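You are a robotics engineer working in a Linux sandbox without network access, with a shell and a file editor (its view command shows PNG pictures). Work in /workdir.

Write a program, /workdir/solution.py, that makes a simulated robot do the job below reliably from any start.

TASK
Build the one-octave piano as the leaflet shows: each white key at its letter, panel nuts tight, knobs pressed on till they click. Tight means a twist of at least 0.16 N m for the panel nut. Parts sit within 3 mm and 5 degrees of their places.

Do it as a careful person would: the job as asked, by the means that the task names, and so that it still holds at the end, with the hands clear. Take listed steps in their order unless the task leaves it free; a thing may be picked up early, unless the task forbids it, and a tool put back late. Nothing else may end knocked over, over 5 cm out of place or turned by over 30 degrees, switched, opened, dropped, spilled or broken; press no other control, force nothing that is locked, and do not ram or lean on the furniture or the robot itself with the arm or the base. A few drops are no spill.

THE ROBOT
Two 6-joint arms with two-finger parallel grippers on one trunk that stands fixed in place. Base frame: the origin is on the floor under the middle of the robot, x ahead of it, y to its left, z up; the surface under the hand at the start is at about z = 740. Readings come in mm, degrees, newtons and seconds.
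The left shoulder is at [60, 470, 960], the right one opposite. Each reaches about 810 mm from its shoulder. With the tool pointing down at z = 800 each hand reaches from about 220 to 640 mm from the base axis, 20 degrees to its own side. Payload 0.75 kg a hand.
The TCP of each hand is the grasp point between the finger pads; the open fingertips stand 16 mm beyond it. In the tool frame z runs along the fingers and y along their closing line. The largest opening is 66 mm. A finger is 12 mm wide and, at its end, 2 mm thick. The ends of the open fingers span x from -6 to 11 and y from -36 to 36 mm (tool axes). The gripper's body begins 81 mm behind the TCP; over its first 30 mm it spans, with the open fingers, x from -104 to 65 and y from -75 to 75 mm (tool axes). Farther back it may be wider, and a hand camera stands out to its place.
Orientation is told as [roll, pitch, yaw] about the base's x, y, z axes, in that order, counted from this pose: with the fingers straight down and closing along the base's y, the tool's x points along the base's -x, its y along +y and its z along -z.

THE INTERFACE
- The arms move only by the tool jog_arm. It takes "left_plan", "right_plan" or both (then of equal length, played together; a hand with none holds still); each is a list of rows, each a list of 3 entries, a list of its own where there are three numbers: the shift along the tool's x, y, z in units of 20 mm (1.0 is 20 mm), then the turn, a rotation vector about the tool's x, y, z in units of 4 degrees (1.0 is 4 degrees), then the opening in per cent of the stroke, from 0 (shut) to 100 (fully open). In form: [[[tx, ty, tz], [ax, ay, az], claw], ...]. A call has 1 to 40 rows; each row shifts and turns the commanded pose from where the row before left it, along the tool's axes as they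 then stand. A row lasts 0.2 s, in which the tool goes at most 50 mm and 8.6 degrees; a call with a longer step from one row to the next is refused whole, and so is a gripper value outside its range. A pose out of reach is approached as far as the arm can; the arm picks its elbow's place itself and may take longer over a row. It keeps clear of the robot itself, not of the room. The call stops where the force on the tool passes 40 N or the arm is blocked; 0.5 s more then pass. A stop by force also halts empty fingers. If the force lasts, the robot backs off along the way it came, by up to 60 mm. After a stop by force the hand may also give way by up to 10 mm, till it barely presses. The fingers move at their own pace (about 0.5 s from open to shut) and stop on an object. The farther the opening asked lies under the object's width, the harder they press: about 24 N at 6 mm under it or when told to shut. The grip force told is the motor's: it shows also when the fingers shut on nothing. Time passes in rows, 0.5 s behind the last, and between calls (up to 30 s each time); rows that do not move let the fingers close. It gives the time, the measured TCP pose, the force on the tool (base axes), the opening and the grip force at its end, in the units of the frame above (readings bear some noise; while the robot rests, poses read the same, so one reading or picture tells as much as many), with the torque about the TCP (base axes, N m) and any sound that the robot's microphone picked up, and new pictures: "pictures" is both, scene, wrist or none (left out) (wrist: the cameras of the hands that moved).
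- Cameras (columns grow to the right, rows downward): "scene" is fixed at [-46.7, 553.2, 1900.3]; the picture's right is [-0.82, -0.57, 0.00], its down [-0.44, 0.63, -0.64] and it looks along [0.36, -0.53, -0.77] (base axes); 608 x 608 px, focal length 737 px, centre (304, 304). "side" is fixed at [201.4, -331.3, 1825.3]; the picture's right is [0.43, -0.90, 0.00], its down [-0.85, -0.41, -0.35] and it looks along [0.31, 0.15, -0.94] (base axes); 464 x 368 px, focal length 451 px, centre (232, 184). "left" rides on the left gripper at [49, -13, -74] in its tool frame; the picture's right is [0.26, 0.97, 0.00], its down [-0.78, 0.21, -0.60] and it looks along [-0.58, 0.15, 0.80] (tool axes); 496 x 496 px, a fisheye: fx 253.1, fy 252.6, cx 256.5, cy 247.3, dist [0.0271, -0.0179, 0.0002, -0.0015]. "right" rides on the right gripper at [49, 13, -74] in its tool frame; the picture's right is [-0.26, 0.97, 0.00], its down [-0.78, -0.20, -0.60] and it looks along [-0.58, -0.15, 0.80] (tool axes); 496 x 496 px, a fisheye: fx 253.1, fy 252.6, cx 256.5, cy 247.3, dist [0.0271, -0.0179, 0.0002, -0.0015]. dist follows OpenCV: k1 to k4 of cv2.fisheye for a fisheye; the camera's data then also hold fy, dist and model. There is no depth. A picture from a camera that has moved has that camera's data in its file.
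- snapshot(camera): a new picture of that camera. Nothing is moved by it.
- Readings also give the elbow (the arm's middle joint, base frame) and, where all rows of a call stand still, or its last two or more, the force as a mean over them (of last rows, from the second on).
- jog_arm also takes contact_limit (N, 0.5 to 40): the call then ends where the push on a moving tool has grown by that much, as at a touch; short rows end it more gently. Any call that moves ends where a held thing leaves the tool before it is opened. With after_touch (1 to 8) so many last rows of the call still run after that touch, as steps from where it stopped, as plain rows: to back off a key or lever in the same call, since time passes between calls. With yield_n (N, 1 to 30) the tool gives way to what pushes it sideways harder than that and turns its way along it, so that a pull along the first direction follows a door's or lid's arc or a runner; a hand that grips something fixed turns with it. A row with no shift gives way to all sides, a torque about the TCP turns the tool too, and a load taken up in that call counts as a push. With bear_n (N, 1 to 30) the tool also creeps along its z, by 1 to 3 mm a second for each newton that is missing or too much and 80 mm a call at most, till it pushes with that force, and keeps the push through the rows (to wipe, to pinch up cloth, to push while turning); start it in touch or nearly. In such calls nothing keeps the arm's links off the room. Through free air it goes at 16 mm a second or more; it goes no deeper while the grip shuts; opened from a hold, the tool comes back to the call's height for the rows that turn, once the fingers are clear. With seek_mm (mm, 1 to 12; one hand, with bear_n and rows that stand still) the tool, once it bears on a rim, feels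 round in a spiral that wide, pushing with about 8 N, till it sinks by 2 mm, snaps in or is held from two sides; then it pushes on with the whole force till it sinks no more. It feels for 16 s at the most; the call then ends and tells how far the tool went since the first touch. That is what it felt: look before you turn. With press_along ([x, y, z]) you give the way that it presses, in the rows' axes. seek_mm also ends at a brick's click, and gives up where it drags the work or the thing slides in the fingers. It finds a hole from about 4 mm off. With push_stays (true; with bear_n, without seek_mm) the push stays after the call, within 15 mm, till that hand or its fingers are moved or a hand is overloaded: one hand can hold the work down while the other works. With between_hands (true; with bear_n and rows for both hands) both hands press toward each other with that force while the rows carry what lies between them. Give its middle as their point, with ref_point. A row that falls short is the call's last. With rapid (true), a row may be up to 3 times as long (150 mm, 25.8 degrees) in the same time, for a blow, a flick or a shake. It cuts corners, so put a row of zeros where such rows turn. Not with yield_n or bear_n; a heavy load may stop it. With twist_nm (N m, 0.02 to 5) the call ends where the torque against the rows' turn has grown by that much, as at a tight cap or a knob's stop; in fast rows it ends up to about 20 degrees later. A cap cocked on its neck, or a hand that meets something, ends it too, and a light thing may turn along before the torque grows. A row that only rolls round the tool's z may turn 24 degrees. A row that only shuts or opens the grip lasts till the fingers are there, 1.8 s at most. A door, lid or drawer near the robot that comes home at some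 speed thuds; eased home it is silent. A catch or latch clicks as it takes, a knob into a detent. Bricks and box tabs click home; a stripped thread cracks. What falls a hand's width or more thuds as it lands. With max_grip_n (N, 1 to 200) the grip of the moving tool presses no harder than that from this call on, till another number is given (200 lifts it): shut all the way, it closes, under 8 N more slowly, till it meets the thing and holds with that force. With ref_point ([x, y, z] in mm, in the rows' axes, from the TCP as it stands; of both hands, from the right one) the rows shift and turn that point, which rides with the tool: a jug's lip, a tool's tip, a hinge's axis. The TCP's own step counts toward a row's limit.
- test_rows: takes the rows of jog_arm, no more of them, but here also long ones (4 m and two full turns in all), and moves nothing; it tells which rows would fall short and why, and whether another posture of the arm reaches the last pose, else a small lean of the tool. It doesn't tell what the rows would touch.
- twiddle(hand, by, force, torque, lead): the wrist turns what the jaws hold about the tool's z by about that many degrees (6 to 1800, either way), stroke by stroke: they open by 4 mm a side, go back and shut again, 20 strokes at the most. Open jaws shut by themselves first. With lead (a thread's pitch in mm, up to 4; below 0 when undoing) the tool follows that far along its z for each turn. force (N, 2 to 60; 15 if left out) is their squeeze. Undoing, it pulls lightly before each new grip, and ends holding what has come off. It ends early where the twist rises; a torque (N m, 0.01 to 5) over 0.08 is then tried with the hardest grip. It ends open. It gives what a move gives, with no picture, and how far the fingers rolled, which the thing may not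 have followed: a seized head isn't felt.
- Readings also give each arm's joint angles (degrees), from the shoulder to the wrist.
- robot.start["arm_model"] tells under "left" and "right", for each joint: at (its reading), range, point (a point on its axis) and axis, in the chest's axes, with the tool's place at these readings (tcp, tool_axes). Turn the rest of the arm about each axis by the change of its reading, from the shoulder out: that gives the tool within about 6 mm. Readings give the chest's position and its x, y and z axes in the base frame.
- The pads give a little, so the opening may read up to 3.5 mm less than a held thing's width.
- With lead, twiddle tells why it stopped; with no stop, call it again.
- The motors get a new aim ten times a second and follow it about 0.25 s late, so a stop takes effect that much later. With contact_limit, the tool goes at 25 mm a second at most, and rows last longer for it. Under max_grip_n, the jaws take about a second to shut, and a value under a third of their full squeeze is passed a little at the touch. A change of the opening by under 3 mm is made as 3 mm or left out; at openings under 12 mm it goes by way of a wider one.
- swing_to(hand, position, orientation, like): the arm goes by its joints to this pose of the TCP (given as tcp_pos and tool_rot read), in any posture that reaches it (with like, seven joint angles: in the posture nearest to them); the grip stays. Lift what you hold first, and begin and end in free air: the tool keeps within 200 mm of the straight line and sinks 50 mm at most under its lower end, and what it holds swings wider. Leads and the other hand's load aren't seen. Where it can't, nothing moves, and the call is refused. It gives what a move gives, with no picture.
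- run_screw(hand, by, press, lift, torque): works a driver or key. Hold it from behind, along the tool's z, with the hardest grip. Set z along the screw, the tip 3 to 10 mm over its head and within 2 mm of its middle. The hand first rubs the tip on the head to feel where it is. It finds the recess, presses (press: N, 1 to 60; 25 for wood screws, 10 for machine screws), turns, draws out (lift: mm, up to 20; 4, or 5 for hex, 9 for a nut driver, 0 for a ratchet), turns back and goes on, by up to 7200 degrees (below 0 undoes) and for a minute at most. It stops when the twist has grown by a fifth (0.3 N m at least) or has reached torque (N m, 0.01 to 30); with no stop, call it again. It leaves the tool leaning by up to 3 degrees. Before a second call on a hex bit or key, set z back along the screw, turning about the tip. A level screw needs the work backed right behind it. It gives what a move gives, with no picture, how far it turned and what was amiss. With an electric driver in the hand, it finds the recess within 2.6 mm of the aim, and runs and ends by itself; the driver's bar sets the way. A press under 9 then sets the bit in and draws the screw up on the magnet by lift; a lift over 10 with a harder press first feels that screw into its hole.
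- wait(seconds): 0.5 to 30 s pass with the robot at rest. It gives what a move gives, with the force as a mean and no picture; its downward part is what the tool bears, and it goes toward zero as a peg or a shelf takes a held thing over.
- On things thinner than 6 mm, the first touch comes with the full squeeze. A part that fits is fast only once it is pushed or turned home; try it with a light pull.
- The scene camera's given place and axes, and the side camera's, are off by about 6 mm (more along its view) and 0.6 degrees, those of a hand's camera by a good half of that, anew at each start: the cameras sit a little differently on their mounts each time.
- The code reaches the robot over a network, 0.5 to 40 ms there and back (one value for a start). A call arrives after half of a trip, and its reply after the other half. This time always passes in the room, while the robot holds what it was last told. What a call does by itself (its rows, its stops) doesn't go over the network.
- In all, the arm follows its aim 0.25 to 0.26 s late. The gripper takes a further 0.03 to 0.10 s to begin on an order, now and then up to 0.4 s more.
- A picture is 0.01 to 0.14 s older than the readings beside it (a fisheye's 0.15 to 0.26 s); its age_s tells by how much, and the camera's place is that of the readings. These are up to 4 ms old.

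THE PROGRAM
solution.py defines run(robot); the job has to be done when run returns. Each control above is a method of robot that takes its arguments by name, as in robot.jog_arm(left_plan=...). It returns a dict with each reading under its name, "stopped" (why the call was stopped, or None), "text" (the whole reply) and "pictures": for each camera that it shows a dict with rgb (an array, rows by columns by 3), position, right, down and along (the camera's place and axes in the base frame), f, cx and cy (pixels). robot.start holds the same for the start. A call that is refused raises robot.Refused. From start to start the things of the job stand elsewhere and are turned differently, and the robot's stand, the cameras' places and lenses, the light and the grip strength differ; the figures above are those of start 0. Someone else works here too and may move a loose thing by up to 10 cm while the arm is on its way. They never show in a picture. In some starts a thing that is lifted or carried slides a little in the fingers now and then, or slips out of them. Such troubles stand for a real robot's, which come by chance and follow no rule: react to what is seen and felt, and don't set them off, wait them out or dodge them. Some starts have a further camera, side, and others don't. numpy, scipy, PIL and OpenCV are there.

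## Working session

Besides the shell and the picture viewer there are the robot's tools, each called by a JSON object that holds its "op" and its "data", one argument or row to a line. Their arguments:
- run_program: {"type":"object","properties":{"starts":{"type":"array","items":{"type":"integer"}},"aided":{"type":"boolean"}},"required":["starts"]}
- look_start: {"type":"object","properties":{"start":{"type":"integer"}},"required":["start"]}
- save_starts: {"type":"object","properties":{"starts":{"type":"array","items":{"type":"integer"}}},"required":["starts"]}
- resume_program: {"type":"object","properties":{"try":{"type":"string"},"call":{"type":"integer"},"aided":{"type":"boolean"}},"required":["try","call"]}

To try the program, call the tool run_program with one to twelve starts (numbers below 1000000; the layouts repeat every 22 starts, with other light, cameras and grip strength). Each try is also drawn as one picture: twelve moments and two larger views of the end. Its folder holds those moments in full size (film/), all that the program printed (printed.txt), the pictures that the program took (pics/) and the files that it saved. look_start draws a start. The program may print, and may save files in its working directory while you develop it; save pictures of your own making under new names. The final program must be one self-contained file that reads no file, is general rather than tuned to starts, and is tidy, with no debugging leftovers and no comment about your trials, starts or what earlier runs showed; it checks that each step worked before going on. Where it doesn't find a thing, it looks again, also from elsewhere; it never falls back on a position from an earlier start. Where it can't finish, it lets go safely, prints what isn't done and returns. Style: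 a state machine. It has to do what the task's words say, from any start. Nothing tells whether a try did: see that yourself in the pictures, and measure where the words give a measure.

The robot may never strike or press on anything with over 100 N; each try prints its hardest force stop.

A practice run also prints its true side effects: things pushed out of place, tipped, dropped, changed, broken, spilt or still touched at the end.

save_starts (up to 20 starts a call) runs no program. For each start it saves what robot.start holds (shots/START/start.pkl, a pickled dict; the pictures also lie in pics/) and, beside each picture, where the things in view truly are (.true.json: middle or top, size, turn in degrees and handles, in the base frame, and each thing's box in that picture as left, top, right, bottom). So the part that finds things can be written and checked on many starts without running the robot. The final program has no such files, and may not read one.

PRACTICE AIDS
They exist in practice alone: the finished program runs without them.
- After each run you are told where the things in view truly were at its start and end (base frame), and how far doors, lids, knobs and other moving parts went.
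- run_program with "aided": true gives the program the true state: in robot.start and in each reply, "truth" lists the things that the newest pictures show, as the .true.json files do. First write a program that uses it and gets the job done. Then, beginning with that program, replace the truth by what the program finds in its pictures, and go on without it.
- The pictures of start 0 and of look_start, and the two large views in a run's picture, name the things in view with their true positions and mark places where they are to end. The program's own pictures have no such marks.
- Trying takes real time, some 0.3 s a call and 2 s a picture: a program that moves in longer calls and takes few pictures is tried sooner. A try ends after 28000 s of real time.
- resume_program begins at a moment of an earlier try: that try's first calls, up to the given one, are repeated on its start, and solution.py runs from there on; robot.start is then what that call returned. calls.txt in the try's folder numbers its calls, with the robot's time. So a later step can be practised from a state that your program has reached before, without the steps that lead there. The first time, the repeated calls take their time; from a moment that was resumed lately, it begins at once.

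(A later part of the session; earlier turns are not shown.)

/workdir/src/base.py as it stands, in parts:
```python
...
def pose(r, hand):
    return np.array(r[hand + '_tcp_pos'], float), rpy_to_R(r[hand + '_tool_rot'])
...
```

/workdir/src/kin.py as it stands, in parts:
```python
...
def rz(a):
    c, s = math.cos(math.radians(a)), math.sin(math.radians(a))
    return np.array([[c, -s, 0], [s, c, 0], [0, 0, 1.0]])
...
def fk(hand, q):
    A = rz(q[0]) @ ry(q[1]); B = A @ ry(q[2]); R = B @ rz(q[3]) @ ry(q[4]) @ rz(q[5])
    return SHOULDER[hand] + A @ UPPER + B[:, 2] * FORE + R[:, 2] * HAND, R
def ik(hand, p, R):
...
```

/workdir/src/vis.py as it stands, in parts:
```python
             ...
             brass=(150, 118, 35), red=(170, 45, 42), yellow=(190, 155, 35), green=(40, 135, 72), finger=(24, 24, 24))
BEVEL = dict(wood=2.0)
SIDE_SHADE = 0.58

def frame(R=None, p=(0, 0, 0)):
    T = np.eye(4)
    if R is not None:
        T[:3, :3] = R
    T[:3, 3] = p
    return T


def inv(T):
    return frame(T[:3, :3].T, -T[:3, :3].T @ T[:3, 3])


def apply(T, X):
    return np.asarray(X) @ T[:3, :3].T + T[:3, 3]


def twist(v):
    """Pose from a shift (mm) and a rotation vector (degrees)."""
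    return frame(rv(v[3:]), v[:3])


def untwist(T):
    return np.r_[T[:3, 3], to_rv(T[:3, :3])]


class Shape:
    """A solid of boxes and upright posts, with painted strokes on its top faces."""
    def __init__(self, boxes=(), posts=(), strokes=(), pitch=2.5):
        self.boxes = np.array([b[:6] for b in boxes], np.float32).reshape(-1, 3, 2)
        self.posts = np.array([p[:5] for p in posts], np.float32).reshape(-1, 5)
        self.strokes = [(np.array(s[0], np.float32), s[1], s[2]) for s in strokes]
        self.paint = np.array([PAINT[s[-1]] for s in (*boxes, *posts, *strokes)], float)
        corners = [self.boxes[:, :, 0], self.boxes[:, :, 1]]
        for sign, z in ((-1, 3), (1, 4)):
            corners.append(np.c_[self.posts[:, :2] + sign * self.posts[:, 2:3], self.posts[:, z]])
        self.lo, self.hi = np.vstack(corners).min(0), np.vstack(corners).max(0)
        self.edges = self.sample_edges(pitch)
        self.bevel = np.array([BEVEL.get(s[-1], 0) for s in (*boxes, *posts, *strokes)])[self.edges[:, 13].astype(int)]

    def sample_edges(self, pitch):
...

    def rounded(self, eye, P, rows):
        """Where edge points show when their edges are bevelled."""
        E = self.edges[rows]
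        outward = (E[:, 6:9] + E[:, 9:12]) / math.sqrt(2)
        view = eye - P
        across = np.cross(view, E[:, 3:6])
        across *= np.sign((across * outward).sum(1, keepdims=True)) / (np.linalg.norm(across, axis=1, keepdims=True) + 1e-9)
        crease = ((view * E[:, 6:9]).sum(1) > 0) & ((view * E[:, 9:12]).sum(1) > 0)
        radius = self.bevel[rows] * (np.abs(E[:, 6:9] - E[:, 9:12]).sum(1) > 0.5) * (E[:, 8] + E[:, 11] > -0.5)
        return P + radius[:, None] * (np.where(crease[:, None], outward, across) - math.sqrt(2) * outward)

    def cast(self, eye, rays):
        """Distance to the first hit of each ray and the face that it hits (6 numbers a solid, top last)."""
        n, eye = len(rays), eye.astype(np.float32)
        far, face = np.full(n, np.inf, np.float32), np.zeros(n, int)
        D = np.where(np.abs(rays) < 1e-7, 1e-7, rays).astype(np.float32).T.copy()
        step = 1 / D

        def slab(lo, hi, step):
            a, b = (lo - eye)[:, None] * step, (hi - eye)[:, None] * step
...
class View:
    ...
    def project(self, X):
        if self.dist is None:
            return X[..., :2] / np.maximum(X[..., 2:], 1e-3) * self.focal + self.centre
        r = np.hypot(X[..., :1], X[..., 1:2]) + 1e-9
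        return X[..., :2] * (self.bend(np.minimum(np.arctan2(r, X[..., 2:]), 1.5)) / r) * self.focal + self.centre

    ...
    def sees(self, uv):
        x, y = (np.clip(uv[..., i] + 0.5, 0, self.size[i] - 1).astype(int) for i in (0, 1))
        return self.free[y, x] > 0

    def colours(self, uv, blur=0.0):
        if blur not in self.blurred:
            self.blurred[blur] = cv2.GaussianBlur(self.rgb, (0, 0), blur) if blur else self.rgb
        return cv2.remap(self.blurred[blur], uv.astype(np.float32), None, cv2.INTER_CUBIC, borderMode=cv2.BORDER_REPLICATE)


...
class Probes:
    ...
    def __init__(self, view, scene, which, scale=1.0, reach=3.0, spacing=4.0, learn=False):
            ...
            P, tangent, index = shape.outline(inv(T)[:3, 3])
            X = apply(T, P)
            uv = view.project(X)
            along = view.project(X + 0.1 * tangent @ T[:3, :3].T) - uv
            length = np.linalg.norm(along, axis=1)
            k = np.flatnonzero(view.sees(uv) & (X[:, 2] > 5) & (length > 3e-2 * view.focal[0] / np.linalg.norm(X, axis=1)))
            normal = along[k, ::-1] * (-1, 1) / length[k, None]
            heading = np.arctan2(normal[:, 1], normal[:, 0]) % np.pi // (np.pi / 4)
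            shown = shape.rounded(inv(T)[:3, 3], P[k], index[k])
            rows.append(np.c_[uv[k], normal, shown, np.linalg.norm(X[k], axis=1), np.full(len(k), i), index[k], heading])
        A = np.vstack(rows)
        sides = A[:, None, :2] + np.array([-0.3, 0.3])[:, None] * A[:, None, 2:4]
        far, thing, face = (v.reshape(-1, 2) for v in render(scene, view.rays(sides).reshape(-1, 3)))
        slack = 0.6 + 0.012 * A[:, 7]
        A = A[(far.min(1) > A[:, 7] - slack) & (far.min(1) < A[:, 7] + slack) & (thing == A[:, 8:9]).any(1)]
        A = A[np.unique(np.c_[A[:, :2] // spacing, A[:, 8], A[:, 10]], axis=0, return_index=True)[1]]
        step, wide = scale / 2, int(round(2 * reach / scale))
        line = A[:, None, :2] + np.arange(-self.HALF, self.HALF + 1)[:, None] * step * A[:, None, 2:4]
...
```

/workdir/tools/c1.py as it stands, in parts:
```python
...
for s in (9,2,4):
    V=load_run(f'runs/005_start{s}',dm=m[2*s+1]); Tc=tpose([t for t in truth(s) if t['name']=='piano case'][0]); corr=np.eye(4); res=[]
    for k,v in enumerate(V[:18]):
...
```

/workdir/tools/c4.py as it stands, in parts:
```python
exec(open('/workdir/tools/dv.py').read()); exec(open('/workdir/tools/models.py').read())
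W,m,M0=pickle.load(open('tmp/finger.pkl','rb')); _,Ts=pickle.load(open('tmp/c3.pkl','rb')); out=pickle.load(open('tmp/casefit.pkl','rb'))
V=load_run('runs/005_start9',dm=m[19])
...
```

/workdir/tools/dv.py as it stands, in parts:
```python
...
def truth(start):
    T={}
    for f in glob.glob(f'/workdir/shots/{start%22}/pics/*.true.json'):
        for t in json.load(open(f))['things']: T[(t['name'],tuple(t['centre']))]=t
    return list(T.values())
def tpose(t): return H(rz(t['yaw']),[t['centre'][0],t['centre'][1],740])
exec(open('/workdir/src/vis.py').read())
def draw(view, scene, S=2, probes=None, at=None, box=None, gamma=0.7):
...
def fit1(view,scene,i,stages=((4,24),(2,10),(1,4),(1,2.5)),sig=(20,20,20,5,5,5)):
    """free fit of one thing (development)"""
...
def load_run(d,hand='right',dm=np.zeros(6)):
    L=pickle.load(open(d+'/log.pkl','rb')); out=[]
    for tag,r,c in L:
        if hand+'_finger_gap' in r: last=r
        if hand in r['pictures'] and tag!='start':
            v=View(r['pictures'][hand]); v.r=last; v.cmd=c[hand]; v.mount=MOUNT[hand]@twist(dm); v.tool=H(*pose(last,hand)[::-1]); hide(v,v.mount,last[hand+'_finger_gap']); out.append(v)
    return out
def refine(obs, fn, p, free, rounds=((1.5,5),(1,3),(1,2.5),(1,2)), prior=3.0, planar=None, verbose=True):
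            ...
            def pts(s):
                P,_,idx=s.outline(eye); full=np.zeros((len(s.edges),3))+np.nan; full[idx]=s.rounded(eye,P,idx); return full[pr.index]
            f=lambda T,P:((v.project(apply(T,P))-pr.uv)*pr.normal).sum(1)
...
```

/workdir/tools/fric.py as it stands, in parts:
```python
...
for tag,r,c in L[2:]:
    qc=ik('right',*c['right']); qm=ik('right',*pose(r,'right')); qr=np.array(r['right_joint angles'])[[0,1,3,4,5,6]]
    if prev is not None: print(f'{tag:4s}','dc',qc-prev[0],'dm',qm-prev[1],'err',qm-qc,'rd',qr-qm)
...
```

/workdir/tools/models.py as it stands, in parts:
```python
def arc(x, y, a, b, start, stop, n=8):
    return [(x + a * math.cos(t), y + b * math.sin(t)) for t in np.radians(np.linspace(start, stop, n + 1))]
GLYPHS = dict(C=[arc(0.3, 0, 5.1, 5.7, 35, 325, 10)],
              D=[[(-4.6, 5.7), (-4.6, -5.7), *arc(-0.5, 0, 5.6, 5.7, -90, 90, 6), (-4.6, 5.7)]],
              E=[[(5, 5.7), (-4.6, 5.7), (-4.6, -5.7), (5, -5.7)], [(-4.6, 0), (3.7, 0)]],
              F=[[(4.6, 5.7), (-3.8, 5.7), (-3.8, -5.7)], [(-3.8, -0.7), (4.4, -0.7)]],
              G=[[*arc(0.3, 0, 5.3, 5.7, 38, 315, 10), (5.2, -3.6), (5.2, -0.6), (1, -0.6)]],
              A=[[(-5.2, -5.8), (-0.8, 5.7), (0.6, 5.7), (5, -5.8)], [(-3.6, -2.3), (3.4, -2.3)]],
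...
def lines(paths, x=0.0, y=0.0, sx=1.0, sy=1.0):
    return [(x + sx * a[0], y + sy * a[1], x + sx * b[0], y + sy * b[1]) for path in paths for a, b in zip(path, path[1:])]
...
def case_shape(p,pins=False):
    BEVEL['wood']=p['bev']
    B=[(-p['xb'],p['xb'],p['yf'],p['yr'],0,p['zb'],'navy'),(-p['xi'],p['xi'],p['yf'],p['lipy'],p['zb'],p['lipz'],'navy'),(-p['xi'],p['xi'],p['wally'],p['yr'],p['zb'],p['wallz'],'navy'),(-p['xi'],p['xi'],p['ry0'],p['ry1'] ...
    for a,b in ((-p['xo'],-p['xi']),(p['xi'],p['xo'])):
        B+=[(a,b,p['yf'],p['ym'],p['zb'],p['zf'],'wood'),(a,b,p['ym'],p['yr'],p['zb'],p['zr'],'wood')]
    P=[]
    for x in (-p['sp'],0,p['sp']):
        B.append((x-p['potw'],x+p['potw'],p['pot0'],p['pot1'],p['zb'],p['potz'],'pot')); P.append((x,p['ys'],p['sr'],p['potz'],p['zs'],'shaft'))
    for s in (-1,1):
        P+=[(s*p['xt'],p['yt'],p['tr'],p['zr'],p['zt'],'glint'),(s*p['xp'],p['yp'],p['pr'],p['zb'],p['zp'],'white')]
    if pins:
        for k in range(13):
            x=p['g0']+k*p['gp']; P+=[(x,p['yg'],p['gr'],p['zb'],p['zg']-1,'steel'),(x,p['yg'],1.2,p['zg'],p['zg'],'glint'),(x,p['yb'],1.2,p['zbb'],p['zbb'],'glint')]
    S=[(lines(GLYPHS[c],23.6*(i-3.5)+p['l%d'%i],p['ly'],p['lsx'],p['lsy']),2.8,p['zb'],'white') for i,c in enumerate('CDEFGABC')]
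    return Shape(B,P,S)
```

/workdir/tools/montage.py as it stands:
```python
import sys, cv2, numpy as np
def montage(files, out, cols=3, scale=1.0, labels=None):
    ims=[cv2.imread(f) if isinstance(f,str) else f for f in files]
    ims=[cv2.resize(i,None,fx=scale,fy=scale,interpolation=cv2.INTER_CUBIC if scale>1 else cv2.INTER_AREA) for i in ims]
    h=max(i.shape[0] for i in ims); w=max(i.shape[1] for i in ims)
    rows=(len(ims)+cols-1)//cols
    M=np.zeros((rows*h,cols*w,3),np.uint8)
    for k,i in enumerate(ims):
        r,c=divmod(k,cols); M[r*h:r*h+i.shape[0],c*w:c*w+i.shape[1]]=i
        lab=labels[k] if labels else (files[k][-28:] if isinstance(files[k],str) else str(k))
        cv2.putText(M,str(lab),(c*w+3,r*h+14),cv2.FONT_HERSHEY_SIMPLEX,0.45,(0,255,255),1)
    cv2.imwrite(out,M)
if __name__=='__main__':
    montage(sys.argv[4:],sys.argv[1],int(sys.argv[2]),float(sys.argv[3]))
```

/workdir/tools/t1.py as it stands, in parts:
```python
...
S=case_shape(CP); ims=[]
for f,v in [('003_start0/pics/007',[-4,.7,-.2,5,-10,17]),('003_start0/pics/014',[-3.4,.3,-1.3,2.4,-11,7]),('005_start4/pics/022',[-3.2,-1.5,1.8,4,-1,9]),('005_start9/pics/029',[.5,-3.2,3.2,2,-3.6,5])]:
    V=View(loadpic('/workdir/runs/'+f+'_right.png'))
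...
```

View /workdir/tmp/m.png

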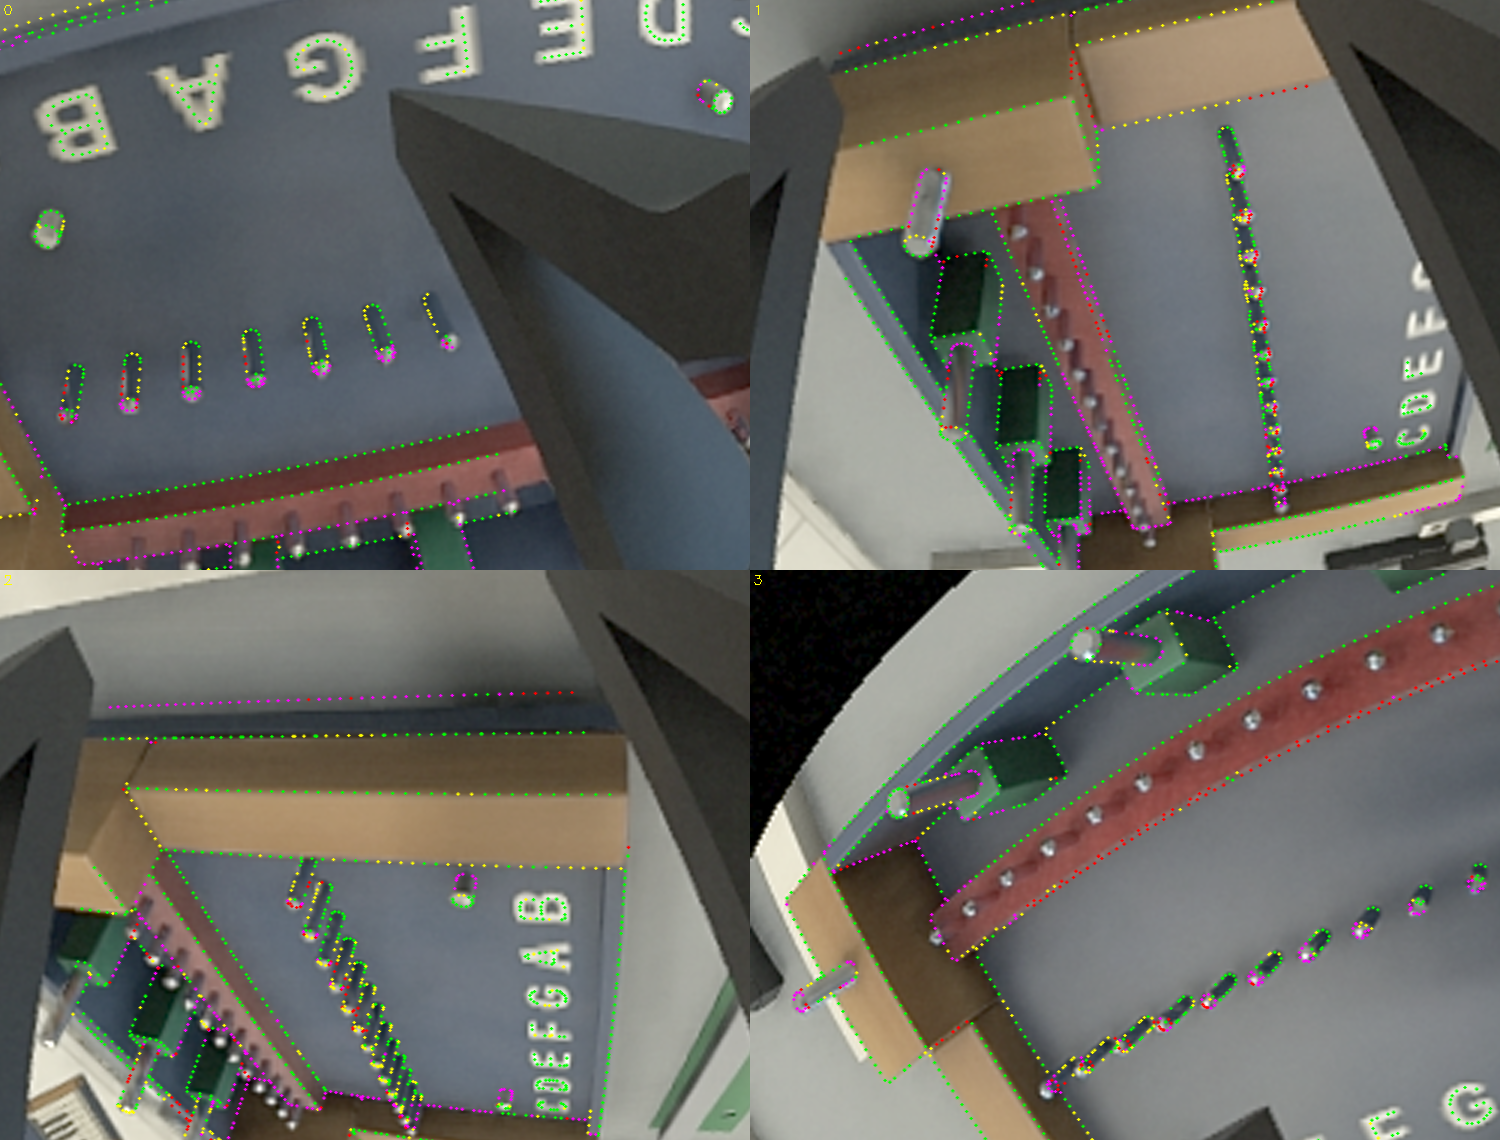

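```bash
cd /workdir; cat > tools/c5.py <<'E'
exec(open('/workdir/tools/dv.py').read()); exec(open('/workdir/tools/models.py').read())
W,m,M0=pickle.load(open('tmp/finger.pkl','rb')); p,Ts=pickle.load(open('tmp/c4.pkl','rb'))
V=load_run('runs/005_start9',dm=m[19])
obs=[[v,T] for v,T in zip([V[k] for k in range(18) if k!=3],Ts)]
from scipy.optimize import least_squares
for y,z in ((-6.3,29),(44.5,34)):
    out=[]
    for k in range(13):
        X=np.array([-85.5+13.65*k,y,z])
        for it in range(3):
            D=[]
            for v,T in obs:
                Xc=apply(T,X); uv=v.project(Xc); d=np.linalg.norm(Xc)
                if not v.sees(uv) or d>190: continue
                r=253/d*(3 if it==0 else 2); g=np.linspace(-r,r,15); G=np.dstack(np.meshgrid(g,g)); c=v.colours(uv+G).min(2); ok=np.hypot(*G.T)<=r
                w=np.clip(c-np.percentile(c[ok],50),0,None)*ok
                if w.max()>25: D.append((v,T,uv+(G*w[...,None]).sum((0,1))/w.sum(),d/253))
            s=least_squares(lambda X:np.concatenate([(v.project(apply(T,X))-uv)*s for v,T,uv,s in D]),X,loss='cauchy',f_scale=.4); X=s.x
        out.append([*X,len(D)])
    print(np.array(out).T); print(np.diff(np.array(out)[:,0]))
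E
python tools/c5.py
```

```text
[[-87.57 -73.44 -59.3  -45.07 -30.94 -17.03  -3.57   9.86  23.33  36.72  50.29  63.72  77.57]
 [ -7.06  -6.83  -6.92  -6.76  -6.7   -6.6   -6.57  -6.64  -6.59  -6.82  -6.55  -6.59  -6.55]
 [ 28.    28.16  28.06  27.94  27.81  27.83  27.56  27.64  27.67  27.81  27.26  27.44  27.59]
 [  2.     4.     4.     5.    10.    11.    11.     9.     9.     9.     9.    10.    11.  ]]
[14.13 14.14 14.23 14.14 13.91 13.46 13.43 13.47 13.39 13.56 13.43 13.85]
[[-87.84 -73.77 -59.54 -45.21 -30.93 -17.23  -3.72   9.83  23.3   36.7   50.07  63.68  77.42]
 [ 43.86  45.59  45.29  44.48  44.54  44.67  44.63  44.61  44.54  44.56  44.52  44.62  44.63]
 [ 33.92  32.35  32.76  33.59  33.45  33.27  32.97  33.27  33.3   33.25  33.34  33.15  32.77]
 [  1.     2.     2.     3.     4.     4.     4.     6.     6.     6.     6.     6.     5.  ]]
[14.07 14.23 14.34 14.28 13.69 13.51 13.55 13.47 13.4  13.37 13.61 13.74]
```

```bash
cd /workdir; cat > tools/k1.py <<'E'
exec(open('/workdir/tools/dv.py').read()); exec(open('/workdir/tools/models.py').read())
W,m,M0=pickle.load(open('tmp/finger.pkl','rb')); p,Ts=pickle.load(open('tmp/c4.pkl','rb')); out=pickle.load(open('tmp/casefit.pkl','rb'))
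p['bev']=0; sh=case_shape(p); rng=np.random.default_rng(1); data={}
for s,run in ((9,'005_start9'),(2,'005_start2'),(4,'005_start4'),(0,'003_start0')):
    V=load_run(f'runs/{run}',dm=m[2*s+1]); Tc=tpose([t for t in truth(s) if t['name']=='piano case'][0]); corr=twist([0,0,-4,0,0,-4]); res=[]
    for k,v in enumerate(V[:29 if s else 6]):
        best=None
        for tr in range(12):
            T1=inv(v.tool@corr@twist((tr>0)*rng.normal(size=6)*[6,6,5,2,2,1])@v.mount)@Tc
            if tr==1 and s and k<18: T1=out[s][k][1]
            T,sc,pr=fit1(v,[(sh,T1)],0,stages=((4,24),(3,14),(2,8),(1,4),(1,2.5)))
            if best is None or sc>best[0]: best=(sc,T,pr.strength.sum() if sc else 0)
            if best[0]>0.68: break
        if best[0]>.6 and best[2]>200: res.append((k,v.tool,v.cmd,v.r['right_joint angles'],v.mount,best[1],best[0]))
    data[s]=(Tc,res); print(s,[(r[0],round(r[-1],2)) for r in res].__str__().replace('np.float64',''))
pickle.dump(data,open('tmp/k1.pkl','wb'))
E
time python tools/k1.py
cat > tools/k2.py <<'E'
exec(open('/workdir/tools/dv.py').read())
from scipy.optimize import least_squares
data=pickle.load(open('tmp/k1.pkl','rb'))
for s,(Tc,res) in data.items():
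    if s==0: continue
    print('start',s)
    for k,tool,cmd,qr,mount,T,sc in res:
        true=Tc@inv(T)@inv(mount)
        q=ik('right',tool[:3,3],tool[:3,:3]); qt=ik('right',true[:3,3],true[:3,:3]); qc=ik('right',*cmd)
        if qt is None: continue
        print(k,np.round(q).astype(int),'true-read',np.round((qt-q+180)%360-180,1),'read-cmd',np.round(q-qc,1))
E
python tools/k2.py | head -52
```

```text
9 [(0, (0.89)), (1, (0.8)), (2, (0.7)), (3, (0.71)), (4, (0.83)), (5, (0.87)), (6, (0.75)), (7, (0.81)), (8, (0.78)), (9, (0.68)), (10, (0.76)), (11, (0.82)), (12, (0.77)), (13, (0.86)), (14, (0.87)), (15, (0.89)), (16, (0.81)), (17, (0.88)), (18, (0.85)), (19, (0.74)), (20, (0.69)), (21, (0.85)), (25, (0.68)), (26, (0.73)), (27, (0.74)), (28, (0.7))]
2 [(0, (0.88)), (1, (0.79)), (2, (0.73)), (3, (0.7)), (4, (0.7)), (5, (0.73)), (6, (0.72)), (7, (0.74)), (8, (0.76)), (9, (0.65)), (10, (0.75)), (11, (0.8)), (12, (0.77)), (13, (0.82)), (14, (0.81)), (15, (0.78)), (16, (0.83)), (17, (0.85)), (19, (0.71)), (20, (0.68)), (25, (0.68)), (26, (0.71)), (27, (0.7)), (28, (0.63))]
4 [(0, (0.85)), (1, (0.82)), (2, (0.77)), (3, (0.72)), (4, (0.8)), (5, (0.79)), (6, (0.72)), (7, (0.75)), (8, (0.65)), (9, (0.69)), (10, (0.76)), (11, (0.74)), (12, (0.83)), (13, (0.81)), (14, (0.82)), (15, (0.81)), (16, (0.79)), (17, (0.86)), (18, (0.79)), (19, (0.74)), (21, (0.76)), (25, (0.71)), (26, (0.73)), (27, (0.71)), (28, (0.65))]
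0 [(0, (0.9)), (1, (0.87)), (2, (0.84)), (3, (0.84)), (4, (0.78)), (5, (0.73))]
start 9
0 [36 43 55  0 82 36] true-read [-0.1 -0.  -0.5  0.   0.7 -5. ] read-cmd [-0.   0.  -0.2 -0.1  0.2 -0. ]
1 [30 50 48  0 82 30] true-read [ 0.2 -0.6  0.3 -0.1  0.2 -4.8] read-cmd [-0.   0.2 -0.6 -0.1  0.9  0.4]
2 [25 54 44  0 82 25] true-read [ 0.2 -0.1 -0.6 -0.1  0.8 -4.9] read-cmd [-0.1  0.4 -1.  -0.   0.8  0.5]
3 [35 55 43  0 71 34] true-read [-0.7  0.  -0.6  0.1  1.2 -5.2] read-cmd [ 0.2 -0.1  0.2 -0.1  0.5 -0.1]
4 [34 39 81  0 61 34] true-read [-0.  -0.1 -0.9 -0.   0.8 -4.9] read-cmd [ 0.3  2.  -1.4 -0.2  0.8  0.4]
5 [41 49 58  0 73 40] true-read [-0.4 -0.4  0.3  0.   0.3 -5.1] read-cmd [-0.  -0.1 -0.  -0.2  0.4 -0.3]
6 [ 41  31 100   0  35  42] true-read [-0.1  0.3 -1.7  0.1  2.2 -5.2] read-cmd [-0.3  1.  -0.6 -0.4  0.8  0.3]
7 [ 28  35  82   0  62 -16] true-read [ 0.2 -0.3 -0.1  0.3  0.3 -4.7] read-cmd [ 0.  -0.1  0.   0.1  0.   0.6]
8 [ 29  43  64   0  73 -61] true-read [-0.1 -0.3  0.1  0.1  0.4 -4.6] read-cmd [-0.3 -0.3  0.5  0.  -0.3  0.3]
9 [ 20  44  67   0  69 -70] true-read [ 0.2 -0.3 -0.1  0.   0.5 -4.9] read-cmd [ 0.  -0.1 -0.5  0.1  0.4  0.3]
10 [ 19  28 108   0  25 -72] true-read [-0.   0.3 -1.5  0.3  2.4 -5.6] read-cmd [-0.   1.3 -0.8  0.5  0.8 -0.5]
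11 [  33   38   73    0   69 -107] true-read [-0.1 -0.4  0.2 -0.1  0.2 -4.6] read-cmd [-0.  -0.1  0.1 -0.1 -0.1  0.4]
12 [  32   42   67    0   71 -143] true-read [ 0.  -0.3 -0.2 -0.2  0.7 -4.4] read-cmd [ 0.1 -0.2  0.4 -0.  -0.4  0.5]
13 [  36   35   87    0   59 -139] true-read [-0.3  0.  -0.9 -0.1  1.  -5. ] read-cmd [-0.1  1.3 -0.7 -0.1  0.7 -0.1]
14 [ 38  40  70   0  70 -52] true-read [-0.2 -0.2 -0.1  0.2  0.5 -5.9] read-cmd [-0.3 -0.1 -0.  -0.1  0.1 -0.1]
15 [38 40 70  0 70 38] true-read [-0.1 -0.  -0.6 -0.   0.8 -5.4] read-cmd [-0.1  0.1 -0.2 -0.1  0.4  0. ]
16 [40 44 62  0 74 86] true-read [-0.  -0.1 -0.1 -0.2  0.3 -5.3] read-cmd [-0.1  0.2 -0.8 -0.3  0.7  0.2]
17 [ 38  43  70   0  68 128] true-read [-0.  -0.  -0.6 -0.   0.9 -5.6] read-cmd [ 0.   1.7 -0.8 -0.3  0.4  0.1]
18 [ 46  37  84   0  61 136] true-read [-0.9 -0.6 -0.3  1.1  1.  -6.5] read-cmd [-0.   1.7 -1.1 -0.5  0.7  0.1]
19 [44 39 81  0 60 44] true-read [ 0.  -0.2 -0.4 -0.1  0.8 -4.6] read-cmd [-0.1 -0.3  0.1 -0.2  0.5  0.2]
20 [ 40  32  99   0  50 -50] true-read [ 0.  -0.2 -0.4 -0.1  0.9 -4.5] read-cmd [ 0.1  1.  -0.5 -0.2  0.3  0.7]
21 [  48   33   92    0   56 -121] true-read [ 0.3  0.9 -3.7 -0.7  5.7 -3.4] read-cmd [-0.4 -0.5  0.3 -0.3 -0.   0.4]
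25 [ 33   3 151 -11   2 -46] true-read [  0.   -1.1  -0.4   7.9   2.4 -13. ] read-cmd [  0.4   0.4  -0.9 -10.6   1.   11. ]
26 [ 50  20 103  -1  56  50] true-read [-0.1 -0.5  0.3 -0.2  0.1 -5.4] read-cmd [-0.3 -0.6  0.3 -0.5  0.2 -0.1]
27 [ 45  20 115  -1  45  45] true-read [ 0.  -0.2 -0.7  0.1  1.2 -4.9] read-cmd [ 0.3  0.5 -0.4 -0.6  0.7  0.9]
28 [ 55  15 130  -3  11  58] true-read [-0.2 -0.5 -0.3  1.4  1.2 -6.6] read-cmd [-0.1  0.7 -0.5 -3.4  0.6  3.4]
start 2
0 [33 50 41  0 87 33] true-read [ 0.4  0.5 -1.7 -1.5  1.9 -2.6] read-cmd [ 0.2  0.7 -1.3  0.1  1.  -0. ]
1 [27 54 41  0 79 27] true-read [ 1.   0.2 -1.6 -1.5  2.2 -2.2] read-cmd [ 0.   0.5 -0.8  0.1  0.9  0.1]
2 [22 56 41  0 76 22] true-read [ 1.4  0.7 -2.4 -1.5  2.5 -2.1] read-cmd [-0.1  0.3 -0.1  0.2  0.6  0.1]
3 [32 57 39  1 64 31] true-read [-0.4 -0.1 -0.6 -1.2  2.  -3.1] read-cmd [ 0.   0.9 -1.5  0.5  1.3 -0.2]
4 [30 45 70  0 66 30] true-read [ 0.6  0.8 -2.4 -1.4  1.4 -2.6] read-cmd [ 0.   1.7 -0.8  0.4  0.1 -0. ]
5 [37 57 43  0 80 37] true-read [-0.2 -0.6  0.7 -1.4  0.6 -3. ] read-cmd [ 0.1 -0.2  0.2  0.2  0.1 -0.2]
6 [38 36 92  0 39 38] true-read [ 0.2  0.8 -2.8 -0.7  3.6 -3.4] read-cmd [-0.1  1.7 -1.4 -0.2  1.2  0.2]
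7 [ 25  42  70   0  68 -20] true-read [ 0.3  0.3 -1.2 -1.3  1.6 -2.7] read-cmd [ 0.1  0.3 -0.5  0.3  0.5  0.2]
8 [ 26  53  46   0  82 -64] true-read [ 0.4  0.2 -1.  -1.3  1.3 -1.7] read-cmd [-0.2  0.4 -0.6  0.2  0.4  0.1]
9 [ 17  54  49   0  77 -72] true-read [ 0.9  0.7 -2.2 -1.4  2.3 -2.5] read-cmd [-0.1  0.4 -1.1  0.4  0.7  0.1]
10 [ 16  33  99   1  29 -74] true-read [ 0.2  0.3 -1.3 -0.5  2.1 -4. ] read-cmd [ 0.1  1.4 -0.4  0.9  0.3 -0.7]
11 [  30   45   61    0   74 -110] true-read [ 0.   0.  -0.5 -1.3  1.  -2.1] read-cmd [-0.  -0.4  0.7  0.3 -0.5  0. ]
12 [  29   50   51    0   79 -146] true-read [ 0.4  0.6 -1.9 -1.5  2.1 -1.7] read-cmd [ 0.1  0.3 -0.4  0.2  0.4  0.1]
13 [  33   41   77    0   64 -143] true-read [ 0.1  0.7 -2.3 -1.4  2.3 -2.9] read-cmd [-0.1  1.8 -1.2  0.2  0.9 -0.3]
14 [ 34  46  58   0  76 -56] true-read [ 0.3  0.3 -1.  -1.2  1.5 -3.6] read-cmd [-0.3  0.1 -0.   0.1 -0.1 -0.2]
15 [34 47 58  0 76 35] true-read [ 0.4  0.3 -1.2 -1.4  1.5 -3.7] read-cmd [-0.2  0.3 -0.4  0.   0.1  0.1]
16 [37 51 49  0 80 82] true-read [ 0.4  0.4 -1.4 -1.7  1.7 -3.4] read-cmd [-0.2  0.3 -0.3 -0.   0.2 -0. ]
17 [ 35  50  58   0  74 124] true-read [ 0.6  0.8 -2.2 -1.7  2.4 -3.4] read-cmd [-0.   2.  -1.2  0.1  0.7 -0.2]
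19 [44 40 81  0 60 45] true-read [ 0.3 -0.2 -0.4 -1.3  1.4 -2.2] read-cmd [ 0.2  0.  -0.3 -0.2  0.6  0.5]
20 [ 40  32  98   0  51 -50] true-read [ 0.2 -0.2 -0.6 -1.   1.6 -2.3] read-cmd [ 0.3  1.6 -1.2  0.   0.9  0.4]
25 [ 36   5 148  -1   3 -53] true-read [ -0.5  -2.3  -0.5   9.4   5.1 -14.4] read-cmd [ 0.1  0.5 -0.9 -0.8  1.1  0.6]
26 [52 24 99  0 58 52] true-read [ 0.1 -0.5 -0.2 -1.3  1.2 -3.7] read-cmd [-0.3 -0.1 -0.1 -0.4  0.2  0.2]
27 [ 47  23 112  -1  47  47] true-read [ 0.4 -0.3 -1.2 -1.2  2.2 -2.8] read-cmd [ 0.2  1.  -0.6 -0.5  0.6  0.8]
28 [ 56  17 126  -1  13  57] true-read [-0.6 -0.8 -0.3  0.9  2.9 -5.3] read-cmd [-0.4  1.  -1.  -0.5  1.2  0.3]
real	0m32.401s
user	0m31.042s
sys	0m1.205s
```

```bash
cd /workdir; cat > tools/k3.py <<'E'
exec(open('/workdir/tools/dv.py').read())
from scipy.optimize import least_squares
data=pickle.load(open('tmp/k1.pkl','rb'))
def lever(q):
    a=math.radians(q[1]); b=math.radians(q[1]+q[2]); R=fk('right',q)[1]; out=(rz(-q[0])@R)[0,2]
    up=math.sin(a)*.3+.06*math.cos(a); fo=math.sin(b)*.3; ha=out*.2
    return np.array([up+.6*fo+.2*ha, fo+.45*ha, ha])
for s,(Tc,res) in data.items():
    if s==0: continue
    L=pickle.load(open(f'runs/005_start{s}/log.pkl','rb')); seq=[]; prev=None; d=np.zeros(6); last=None
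    for tag,r,c in L:
        if 'right_finger_gap' in r:
            q=ik('right',*pose(r,'right'))
            if prev is not None and q is not None: d=np.clip(d+(q-prev)/.3,-1,1)
            prev=q
        elif 'right' in r['pictures']: seq.append(d.copy())
    rows=[]
    for k,tool,cmd,qr,mount,T,sc in res:
        if k>20: continue
        q=ik('right',tool[:3,3],tool[:3,:3]); rows.append((q,seq[k],q-ik('right',*cmd),mount,T,k))
    for name,use in (('off',()),('grav',(0,)),('back',(1,)),('lag',(2,)),('grav+back',(0,1)),('g+b+gain',(0,1,3))):
        def f(x):
            C=Tc@twist([x[6],x[7],0,0,0,x[8]]); r=[]
            for q,d,lag,mount,T,k in rows:
                qq=q+x[:6]
                if 0 in use: qq[[1,2,4]]+=x[15:18]*lever(q)
                if 1 in use: qq+=x[18:24]*d
                if 2 in use: qq+=x[24:30]*lag
                if 3 in use: qq+=x[30:36]*(q-[35,45,70,0,70,0])/100
                p,R=fk('right',qq); e=untwist(inv(frame(R,p))@C@inv(T)@inv(mount@twist(x[9:15]))); r.append(e/[1,1,1,.25,.25,.25])
            return np.r_[np.ravel(r),x[:6]/3,x[6:9]/.3,x[9:12]/.5,x[12:15]/.3,x[15:]/5]
        sol=least_squares(f,np.zeros(36),loss='soft_l1'); x=sol.x; r=f(x)[:6*len(rows)].reshape(-1,6)*[1,1,1,.25,.25,.25]
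        print(s,name,'rms',r.std(0),'off',x[:6],*[x[a:b] for u,(a,b) in enumerate(((15,18),(18,24),(24,30),(30,36))) if u in use])
    print('mount',x[9:15])
E
python tools/k3.py
```

```text
9 off rms [1.38 1.94 1.04 0.26 0.28 0.36] off [-0.08 -0.11 -0.47 -0.01  0.81 -4.79]
9 grav rms [1.4  1.87 0.93 0.24 0.25 0.36] off [-0.08 -0.14 -1.22 -0.01  0.79 -4.72] [0.02 2.84 4.47]
9 back rms [0.98 1.4  0.79 0.28 0.29 0.3 ] off [-0.07 -0.14 -0.46  0.01  0.78 -4.73] [-0.14  0.02 -0.1   0.04 -0.08 -0.23]
9 lag rms [1.3  1.8  0.81 0.28 0.27 0.34] off [-0.08 -0.11 -0.38  0.03  0.7  -4.93] [ 0.02 -0.02  0.25  0.41  0.26  0.49]
9 grav+back rms [1.03 1.42 0.78 0.23 0.26 0.3 ] off [-0.07  0.06 -0.67  0.01  0.78 -4.69] [-0.5   0.71  5.18] [-0.15  0.03 -0.09  0.04 -0.08 -0.24]
9 g+b+gain rms [1.03 1.32 0.82 0.17 0.24 0.28] off [-0.09  0.4   0.    0.    0.67 -4.73] [-1.55 -1.33  0.51] [-0.12  0.03 -0.06 -0.   -0.03 -0.21] [-1.07 -1.37 -2.09 -0.63 -2.8  -0.14]
mount [ 0.46 -0.08  0.12 -0.01  0.09 -0.1 ]
2 off rms [2.25 3.71 1.1  0.19 0.33 0.62] off [ 0.38  0.3  -1.28 -1.39  1.74 -2.44]
2 grav rms [2.24 3.66 1.11 0.15 0.27 0.62] off [ 0.39 -0.35 -0.64 -1.39  1.8  -2.35] [ 1.58 -2.61  6.57]
2 back rms [1.76 2.92 1.   0.16 0.27 0.48] off [ 0.39  0.31 -1.33 -1.43  1.73 -2.36] [-0.2  -0.05 -0.22 -0.08 -0.24 -0.43]
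2 lag rms [2.01 3.69 0.98 0.15 0.26 0.57] off [ 0.36  0.28 -1.03 -1.43  1.38 -2.48] [-0.28  0.01  0.37  0.18  0.74  0.81]
2 grav+back rms [1.67 2.89 0.99 0.14 0.24 0.49] off [ 0.39 -0.05 -0.24 -1.42  1.79 -2.35] [ 0.94 -4.33  5.4 ] [-0.2  -0.03 -0.23 -0.07 -0.19 -0.42]
2 g+b+gain rms [1.63 2.6  1.02 0.15 0.24 0.39] off [ 0.31  0.3  -0.13 -1.44  1.86 -2.3 ] [ 0.2  -5.13  4.11] [-0.16 -0.04 -0.25 -0.13 -0.18 -0.45] [-2.88  0.64  0.05 -1.68 -0.21 -0.37]
mount [ 0.5  -0.75 -0.35 -0.1   0.19 -0.04]
4 off rms [4.48 5.61 2.41 0.7  0.82 1.03] off [ 0.59  1.36 -3.25 -2.78  4.01 -2.93]
4 grav rms [4.45 5.5  2.38 0.73 0.75 1.03] off [ 0.6   0.36 -3.47 -2.77  3.96 -2.82] [2.31 0.75 9.67]
4 back rms [3.22 3.85 2.21 0.7  0.81 0.76] off [ 0.67  1.43 -3.33 -2.82  3.99 -2.69] [-0.43 -0.09 -0.33 -0.04 -0.31 -0.75]
4 lag rms [4.2  5.37 2.03 0.69 0.81 0.94] off [ 0.51  1.32 -2.92 -2.79  3.5  -3.27] [-0.84  0.01  0.67  0.72  1.17  1.  ]
4 grav+back rms [3.19 3.67 2.23 0.74 0.76 0.76] off [ 0.67  0.42 -3.51 -2.81  3.97 -2.61] [2.3  0.57 8.6 ] [-0.46 -0.12 -0.35 -0.06 -0.26 -0.77]
4 g+b+gain rms [3.02 3.07 2.14 0.72 0.77 0.7 ] off [ 0.45  0.05 -3.97 -2.85  4.21 -2.52] [3.4  1.45 5.39] [-0.34 -0.1  -0.37 -0.15 -0.23 -0.83] [-5.84  1.13  1.39 -0.94 -0.13 -0.45]
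mount [ 0.69 -1.1  -0.39 -0.14  0.07 -0.17]
```

```bash
cd /workdir; cat > tools/k4.py <<'E'
exec(open('/workdir/tools/k3.py').read().split('for s,(Tc,res)')[0])
for s,(Tc,res) in data.items():
    if s not in (2,4): continue
    L=pickle.load(open(f'runs/005_start{s}/log.pkl','rb')); seq=[]; prev=None; d=np.zeros(6)
    for tag,r,c in L:
        if 'right_finger_gap' in r:
            q=ik('right',*pose(r,'right'))
            if prev is not None and q is not None: dq=q-prev
            prev=q
        elif 'right' in r['pictures']: seq.append(dq.copy())
    for k,tool,cmd,qr,mount,T,sc in res:
        true=Tc@inv(T)@inv(mount); q=ik('right',tool[:3,3],tool[:3,:3]); qt=ik('right',true[:3,3],true[:3,:3])
        if qt is None or k>21: continue
        print(k,np.round(q).astype(int),'true-read',np.round((qt-q+180)%360-180,1),'moved',np.round(seq[k]).astype(int), np.round(true[:3,3]-tool[:3,3]))
E
python tools/k4.py | tail -21; python -c "
import pickle
for s in (2,4,9):
    L=pickle.load(open(f'/workdir/runs/005_start{s}/log.pkl','rb')); print([ (L[k][1].get('chest position'),L[k][1].get('chest axes')) for k in (0,4)])"
```

```text
0 [33 51 39  0 88 33] true-read [ 0.6 -1.1  0.6 -3.   2.7 -3. ] moved [  8  64 -62   0  -4   8] [ -6. -10.   8.]
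1 [27 56 38  0 81 27] true-read [ 1.5  1.6 -4.5 -3.   5.2 -2.3] moved [-6  5 -1  0 -7 -6] [-6.  3.  6.]
2 [22 58 37  0 78 23] true-read [ 2.2  2.1 -5.3 -3.   5.3 -2.2] moved [-5  2 -1  0 -3 -5] [-7. 10.  5.]
3 [32 57 42  0 60 32] true-read [-0.3  1.8 -3.8 -2.4  5.  -3.7] moved [ 10  -1   5   0 -17   9] [  2. -12.  -1.]
4 [30 45 69  0 66 30] true-read [ 0.9  1.7 -4.1 -3.   3.3 -2.8] moved [ -2 -12  27   0   6  -1] [7. 2. 4.]
5 [38 59 40  0 82 37] true-read [-0.3 -0.  -0.2 -2.9  2.4 -3.7] moved [  7  13 -29   0  15   7] [  2. -14.   2.]
6 [38 36 91 -1 39 38] true-read [ 0.3  2.4 -6.3 -2.1  7.8 -4. ] moved [  0 -22  51  -1 -43   1] [7. 3. 4.]
7 [ 25  42  70   0  68 -20] true-read [ 1.2  0.9 -1.9 -2.5  2.6 -1.4] moved [-13   6 -21   1  29 -58] [-2.  2.  1.]
8 [ 26  54  44   0  83 -63] true-read [ 0.7  1.6 -3.5 -2.8  3.8 -1.5] moved [  1  12 -26   0  15 -44] [-1. -4.  2.]
9 [ 18  55  47   0  78 -72] true-read [ 1.7  2.  -4.8 -2.8  4.8 -2.6] moved [-8  1  3  0 -5 -9] [-2.  7.  5.]
10 [ 17  33  98   1  30 -74] true-read [ 0.6  0.9 -2.5 -2.2  3.7 -4. ] moved [ -1 -22  51   0 -48  -2] [1. 2. 0.]
11 [  30   46   58    0   76 -110] true-read [ 0.1  0.4 -1.1 -2.9  2.  -2. ] moved [ 13  13 -40   0  46 -36] [ 2. -9.  2.]
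12 [  29   51   49    0   80 -146] true-read [ 0.8  2.  -4.4 -2.9  4.6 -2.8] moved [ -1   5  -9   0   5 -36] [ 0. -3.  3.]
13 [  33   41   76    0   64 -142] true-read [-0.   2.2 -5.5 -2.6  5.6 -3.7] moved [  4 -10  27   0 -17   4] [10. -4.  7.]
14 [ 35  47  56   0  77 -55] true-read [ 0.5  1.1 -2.3 -2.8  3.1 -4.7] moved [  2   6 -20   0  13  87] [ 1. -5.  2.]
15 [35 48 55  0 77 35] true-read [ 0.7  1.4 -3.1 -2.9  3.7 -4.6] moved [ 0  1 -1  0  1 90] [ 1. -4.  3.]
16 [37 52 47  0 81 82] true-read [ 0.5  1.6 -3.5 -3.   4.1 -4.4] moved [ 2  4 -9  0  4 47] [ 2. -6.  3.]
17 [ 35  51  57   0  74 124] true-read [ 1.   1.9 -4.3 -3.1  4.8 -4.4] moved [-2 -2 10  0 -7 42] [ 0. -1.  4.]
18 [ 41  36  85   0  60 131] true-read [-2.5  1.7 -5.1  1.5  6.4 -8.9] moved [  6 -14  28   0 -14   6] [ 14. -10.   9.]
19 [40 40 81  0 59 40] true-read [ 0.6  0.7 -2.  -2.9  3.3 -1.1] moved [ -1   3  -4   0  -1 -91] [ 1. -4.  3.]
21 [  43   32   93    0   55 -126] true-read [  2.2   5.2 -12.   -2.1  12.6   0.2] moved [  9   0  -5   0   5 -71] [ 5. 21. 12.]
[([-0.2, -0.2, 959.9], [[1.0, 0.0, 0.0], [0.0, 1.0, 0.0], [0.0, 0.0, 1.0]]), ([-0.2, -0.2, 959.9], [[1.0, 0.0, 0.0], [0.0, 1.0, 0.0], [0.0, 0.0, 1.0]])]
[([0.0, -0.1, 960.0], [[1.0, 0.0, 0.0], [0.0, 1.0, 0.0], [0.0, 0.0, 1.0]]), ([0.0, -0.1, 960.0], [[1.0, 0.0, 0.0], [0.0, 1.0, 0.0], [0.0, 0.0, 1.0]])]
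[([0.0, 0.1, 960.1], [[1.0, 0.0, 0.0], [0.0, 1.0, 0.0], [0.0, 0.0, 1.0]]), ([0.0, 0.1, 960.1], [[1.0, 0.0, 0.0], [0.0, 1.0, 0.0], [0.0, 0.0, 1.0]])]
```

```bash
cd /workdir; python - <<'E'
s=open('src/vis.py').read()
a=s.index('    def rounded('); b=s.index('    def cast(')
s=s[:a]+s[b:]
s=s.replace("        self.bevel = np.array([BEVEL.get(s[-1], 0) for s in (*boxes, *posts, *strokes)])[self.edges[:, 13].astype(int)]\n","")
s=s.replace("            shown = shape.rounded(inv(T)[:3, 3], P[k], index[k])\n","").replace("normal, shown, np","normal, P[k], np").replace("BEVEL = dict(wood=2.0)\n","")
open('src/vis.py','w').write(s)
s=open('tools/dv.py').read().replace("s.rounded(eye,P,idx)","P"); open('tools/dv.py','w').write(s)
s=open('tools/models.py').read().replace("    BEVEL['wood']=p['bev']\n","")
s+='''
KP=dict(hw=11.3,yf=-64,yh=-28,yr=64,h=13,tw=6.3,dx=0,bw=5.5,b0=42,b1=53,bz=25,hy=58,hr=2.5,ly=-52,lx=0,lsx=.85,lsy=1,bx=0,hx=0)
OFF=dict(C=-4.72,D=0,E=4.72,F=-5.06,G=-1.69,A=1.69,B=5.06,W=-4.72)
def key_shape(p,c):
    o=OFF[c]; t0,t1=(o+p['dx']-p['tw'],o+p['dx']+p['tw']) if c!='W' else (-p['hw'],p['hw'])
    B=[(-p['hw'],p['hw'],p['yf'],p['yh'],0,p['h'],'ivory'),(t0,t1,p['yh'],p['yr'],0,p['h'],'ivory'),(o+p['bx']-p['bw'],o+p['bx']+p['bw'],p['b0'],p['b1'],p['h'],p['bz'],'lead'),
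       (o+p['hx']-p['hr'],o+p['hx']+p['hr'],p['hy']-p['hr'],p['hy']+p['hr'],p['h'],p['h']+.02,'socket')]
    return Shape(B,[],[(lines(GLYPHS['C' if c=='W' else c],p['lx'],p['ly'],p['lsx'],p['lsy']),1.7,p['h'],'ink')])
BP=dict(hw=6,yf=-44,yr=44,h=13,rw=5,r0=-44,r1=16,rz=23,bw=5.5,b0=22,b1=33,bz=25,hy=38,hr=2.5)
def black_shape(p):
    return Shape([(-p['hw'],p['hw'],p['yf'],p['yr'],0,p['h'],'black'),(-p['rw'],p['rw'],p['r0'],p['r1'],p['h'],p['rz'],'black'),(-p['bw'],p['bw'],p['b0'],p['b1'],p['h'],p['bz'],'lead')])
DP=dict(hx=94,y0=-19.5,y1=19.5,t=2,sx=94,s0=3,s1=15,sz=10,px=70.1,py=-12,pr=3)
def board_shape(p):
    return Shape([(-p['hx'],p['hx'],p['y0'],p['y1'],0,p['t'],'pcb'),(-p['sx'],p['sx'],p['s0'],p['s1'],p['t'],p['sz'],'rubber')],[(s*p['px'],p['py'],p['pr'],p['t'],p['t']+.02,'table') for s in(-1,1)])
PP=dict(hx=118,y0=-29,y1=29,t=8,sp=50.1,sy=15,sr=3.6,tx=107.3,ty=-.5,tr=3.4,rr=11)
def panel_shape(p):
    return Shape([(-p['hx'],p['hx'],p['y0'],p['y1'],0,p['t'],'navy')],[(s*p['tx'],p['ty'],p['tr'],p['t'],p['t']+.02,'hole') for s in(-1,1)]+[(s*p['sp'],p['sy'],p['sr'],p['t'],p['t']+.02,'hole') for s in(-1,0,1)],
      [(lines([arc(s*p['sp'],p['sy'],p['rr'],p['rr'],0,360,20)]),2.5,p['t'],c) for s,c in zip((-1,0,1),('red','yellow','green'))])
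'''
open('tools/models.py','w').write(s)
E
cat > tools/m1.py <<'E'
exec(open('/workdir/tools/dv.py').read()); exec(open('/workdir/tools/models.py').read())
W,m,M0=pickle.load(open('tmp/finger.pkl','rb')); rng=np.random.default_rng(1)
O={}
for s,run in ((9,'005_start9'),(0,'003_start0'),(2,'005_start2')):
    V=load_run(f'runs/{run}',dm=m[2*s+1])[:41]; T=truth(s); wk=[t for t in T if t['name']=='white piano key' and t['centre'][1]<-200]
    near=sorted([t for t in wk],key=lambda t:t['centre'][0]); fr=sorted(near[:2],key=lambda t:t['centre'][1]); re=sorted(near[2:],key=lambda t:t['centre'][1])
    items=[('G',fr[0]),('B',fr[1]),('C',re[0]),('F',re[1])]+[('k',t) for t in T if t['name']=='black piano key']+[('W',t) for t in T if t['name']=='wide piano key']+[('b',t) for t in T if t['name']=='contact board']+[('p',t) for t in T if t['name']=='top panel']
    items+=[('D',min([t for t in T if t['name']=='white piano key' and t['centre'][1]>-100],key=lambda t:t['centre'][0]))]
    for n,t in items:
        sh=black_shape(BP) if n=='k' else board_shape(DP) if n=='b' else panel_shape(PP) if n=='p' else key_shape(KP,n); To=tpose(t)
        if n=='p': To[2,3]=754
        for vi,v in enumerate(V):
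            if v.r['right_finger_gap']<60: continue
            corr=twist([0,0,-4,0,0,-4]); T0=inv(v.tool@corr@v.mount)@To
            ends=np.array([[x,y,sh.hi[2]/2] for x in (sh.lo[0],0,sh.hi[0]) for y in (sh.lo[1],0,sh.hi[1])])
            if np.linalg.norm(T0[:3,3])>(230 if n in 'kWD' else 185) or v.sees(v.project(apply(T0,ends))).mean()<(.75 if n not in 'bp' else .5): continue
            best=None
            for tr in range(8):
                T1=inv(v.tool@corr@twist((tr>0)*rng.normal(size=6)*[5,5,4,1.5,1.5,1])@v.mount)@To
                Tt,sc,pr=fit1(v,[(sh,T1)],0,stages=((4,24),(3,14),(2,8),(1,4),(1,2.5)),sig=(12,12,6,1.5,1.5,2))
                if best is None or sc>best[0]: best=(sc,Tt)
                if best[0]>.6: break
            if best[0]>.3: O.setdefault(n,[]).append((s,run,vi,best[1],best[0]))
for n in O: print(n,len(O[n]),np.round([o[-1] for o in O[n]],2))
pickle.dump(O,open('tmp/m1.pkl','wb'))
E
time python tools/m1.py
```

```text
G 8 [0.74 0.79 0.83 0.81 0.75 0.7  0.74 0.82]
B 7 [0.83 0.68 0.79 0.67 0.83 0.63 0.72]
C 14 [0.87 0.82 0.8  0.81 0.79 0.63 0.8  0.78 0.8  0.59 0.75 0.77 0.65 0.81]
F 9 [0.8  0.72 0.78 0.75 0.72 0.83 0.75 0.65 0.78]
k 8 [0.75 0.7  0.66 0.75 0.62 0.7  0.79 0.58]
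b 17 [0.96 0.96 0.85 0.93 0.95 0.95 0.91 0.95 0.9  0.96 0.87 0.92 0.83 0.95 0.86 0.92 0.69]
p 11 [0.73 0.71 0.85 0.48 0.68 0.67 0.31 0.59 0.93 0.9  0.76]
real	0m9.209s
user	0m8.706s
sys	0m0.636s
```

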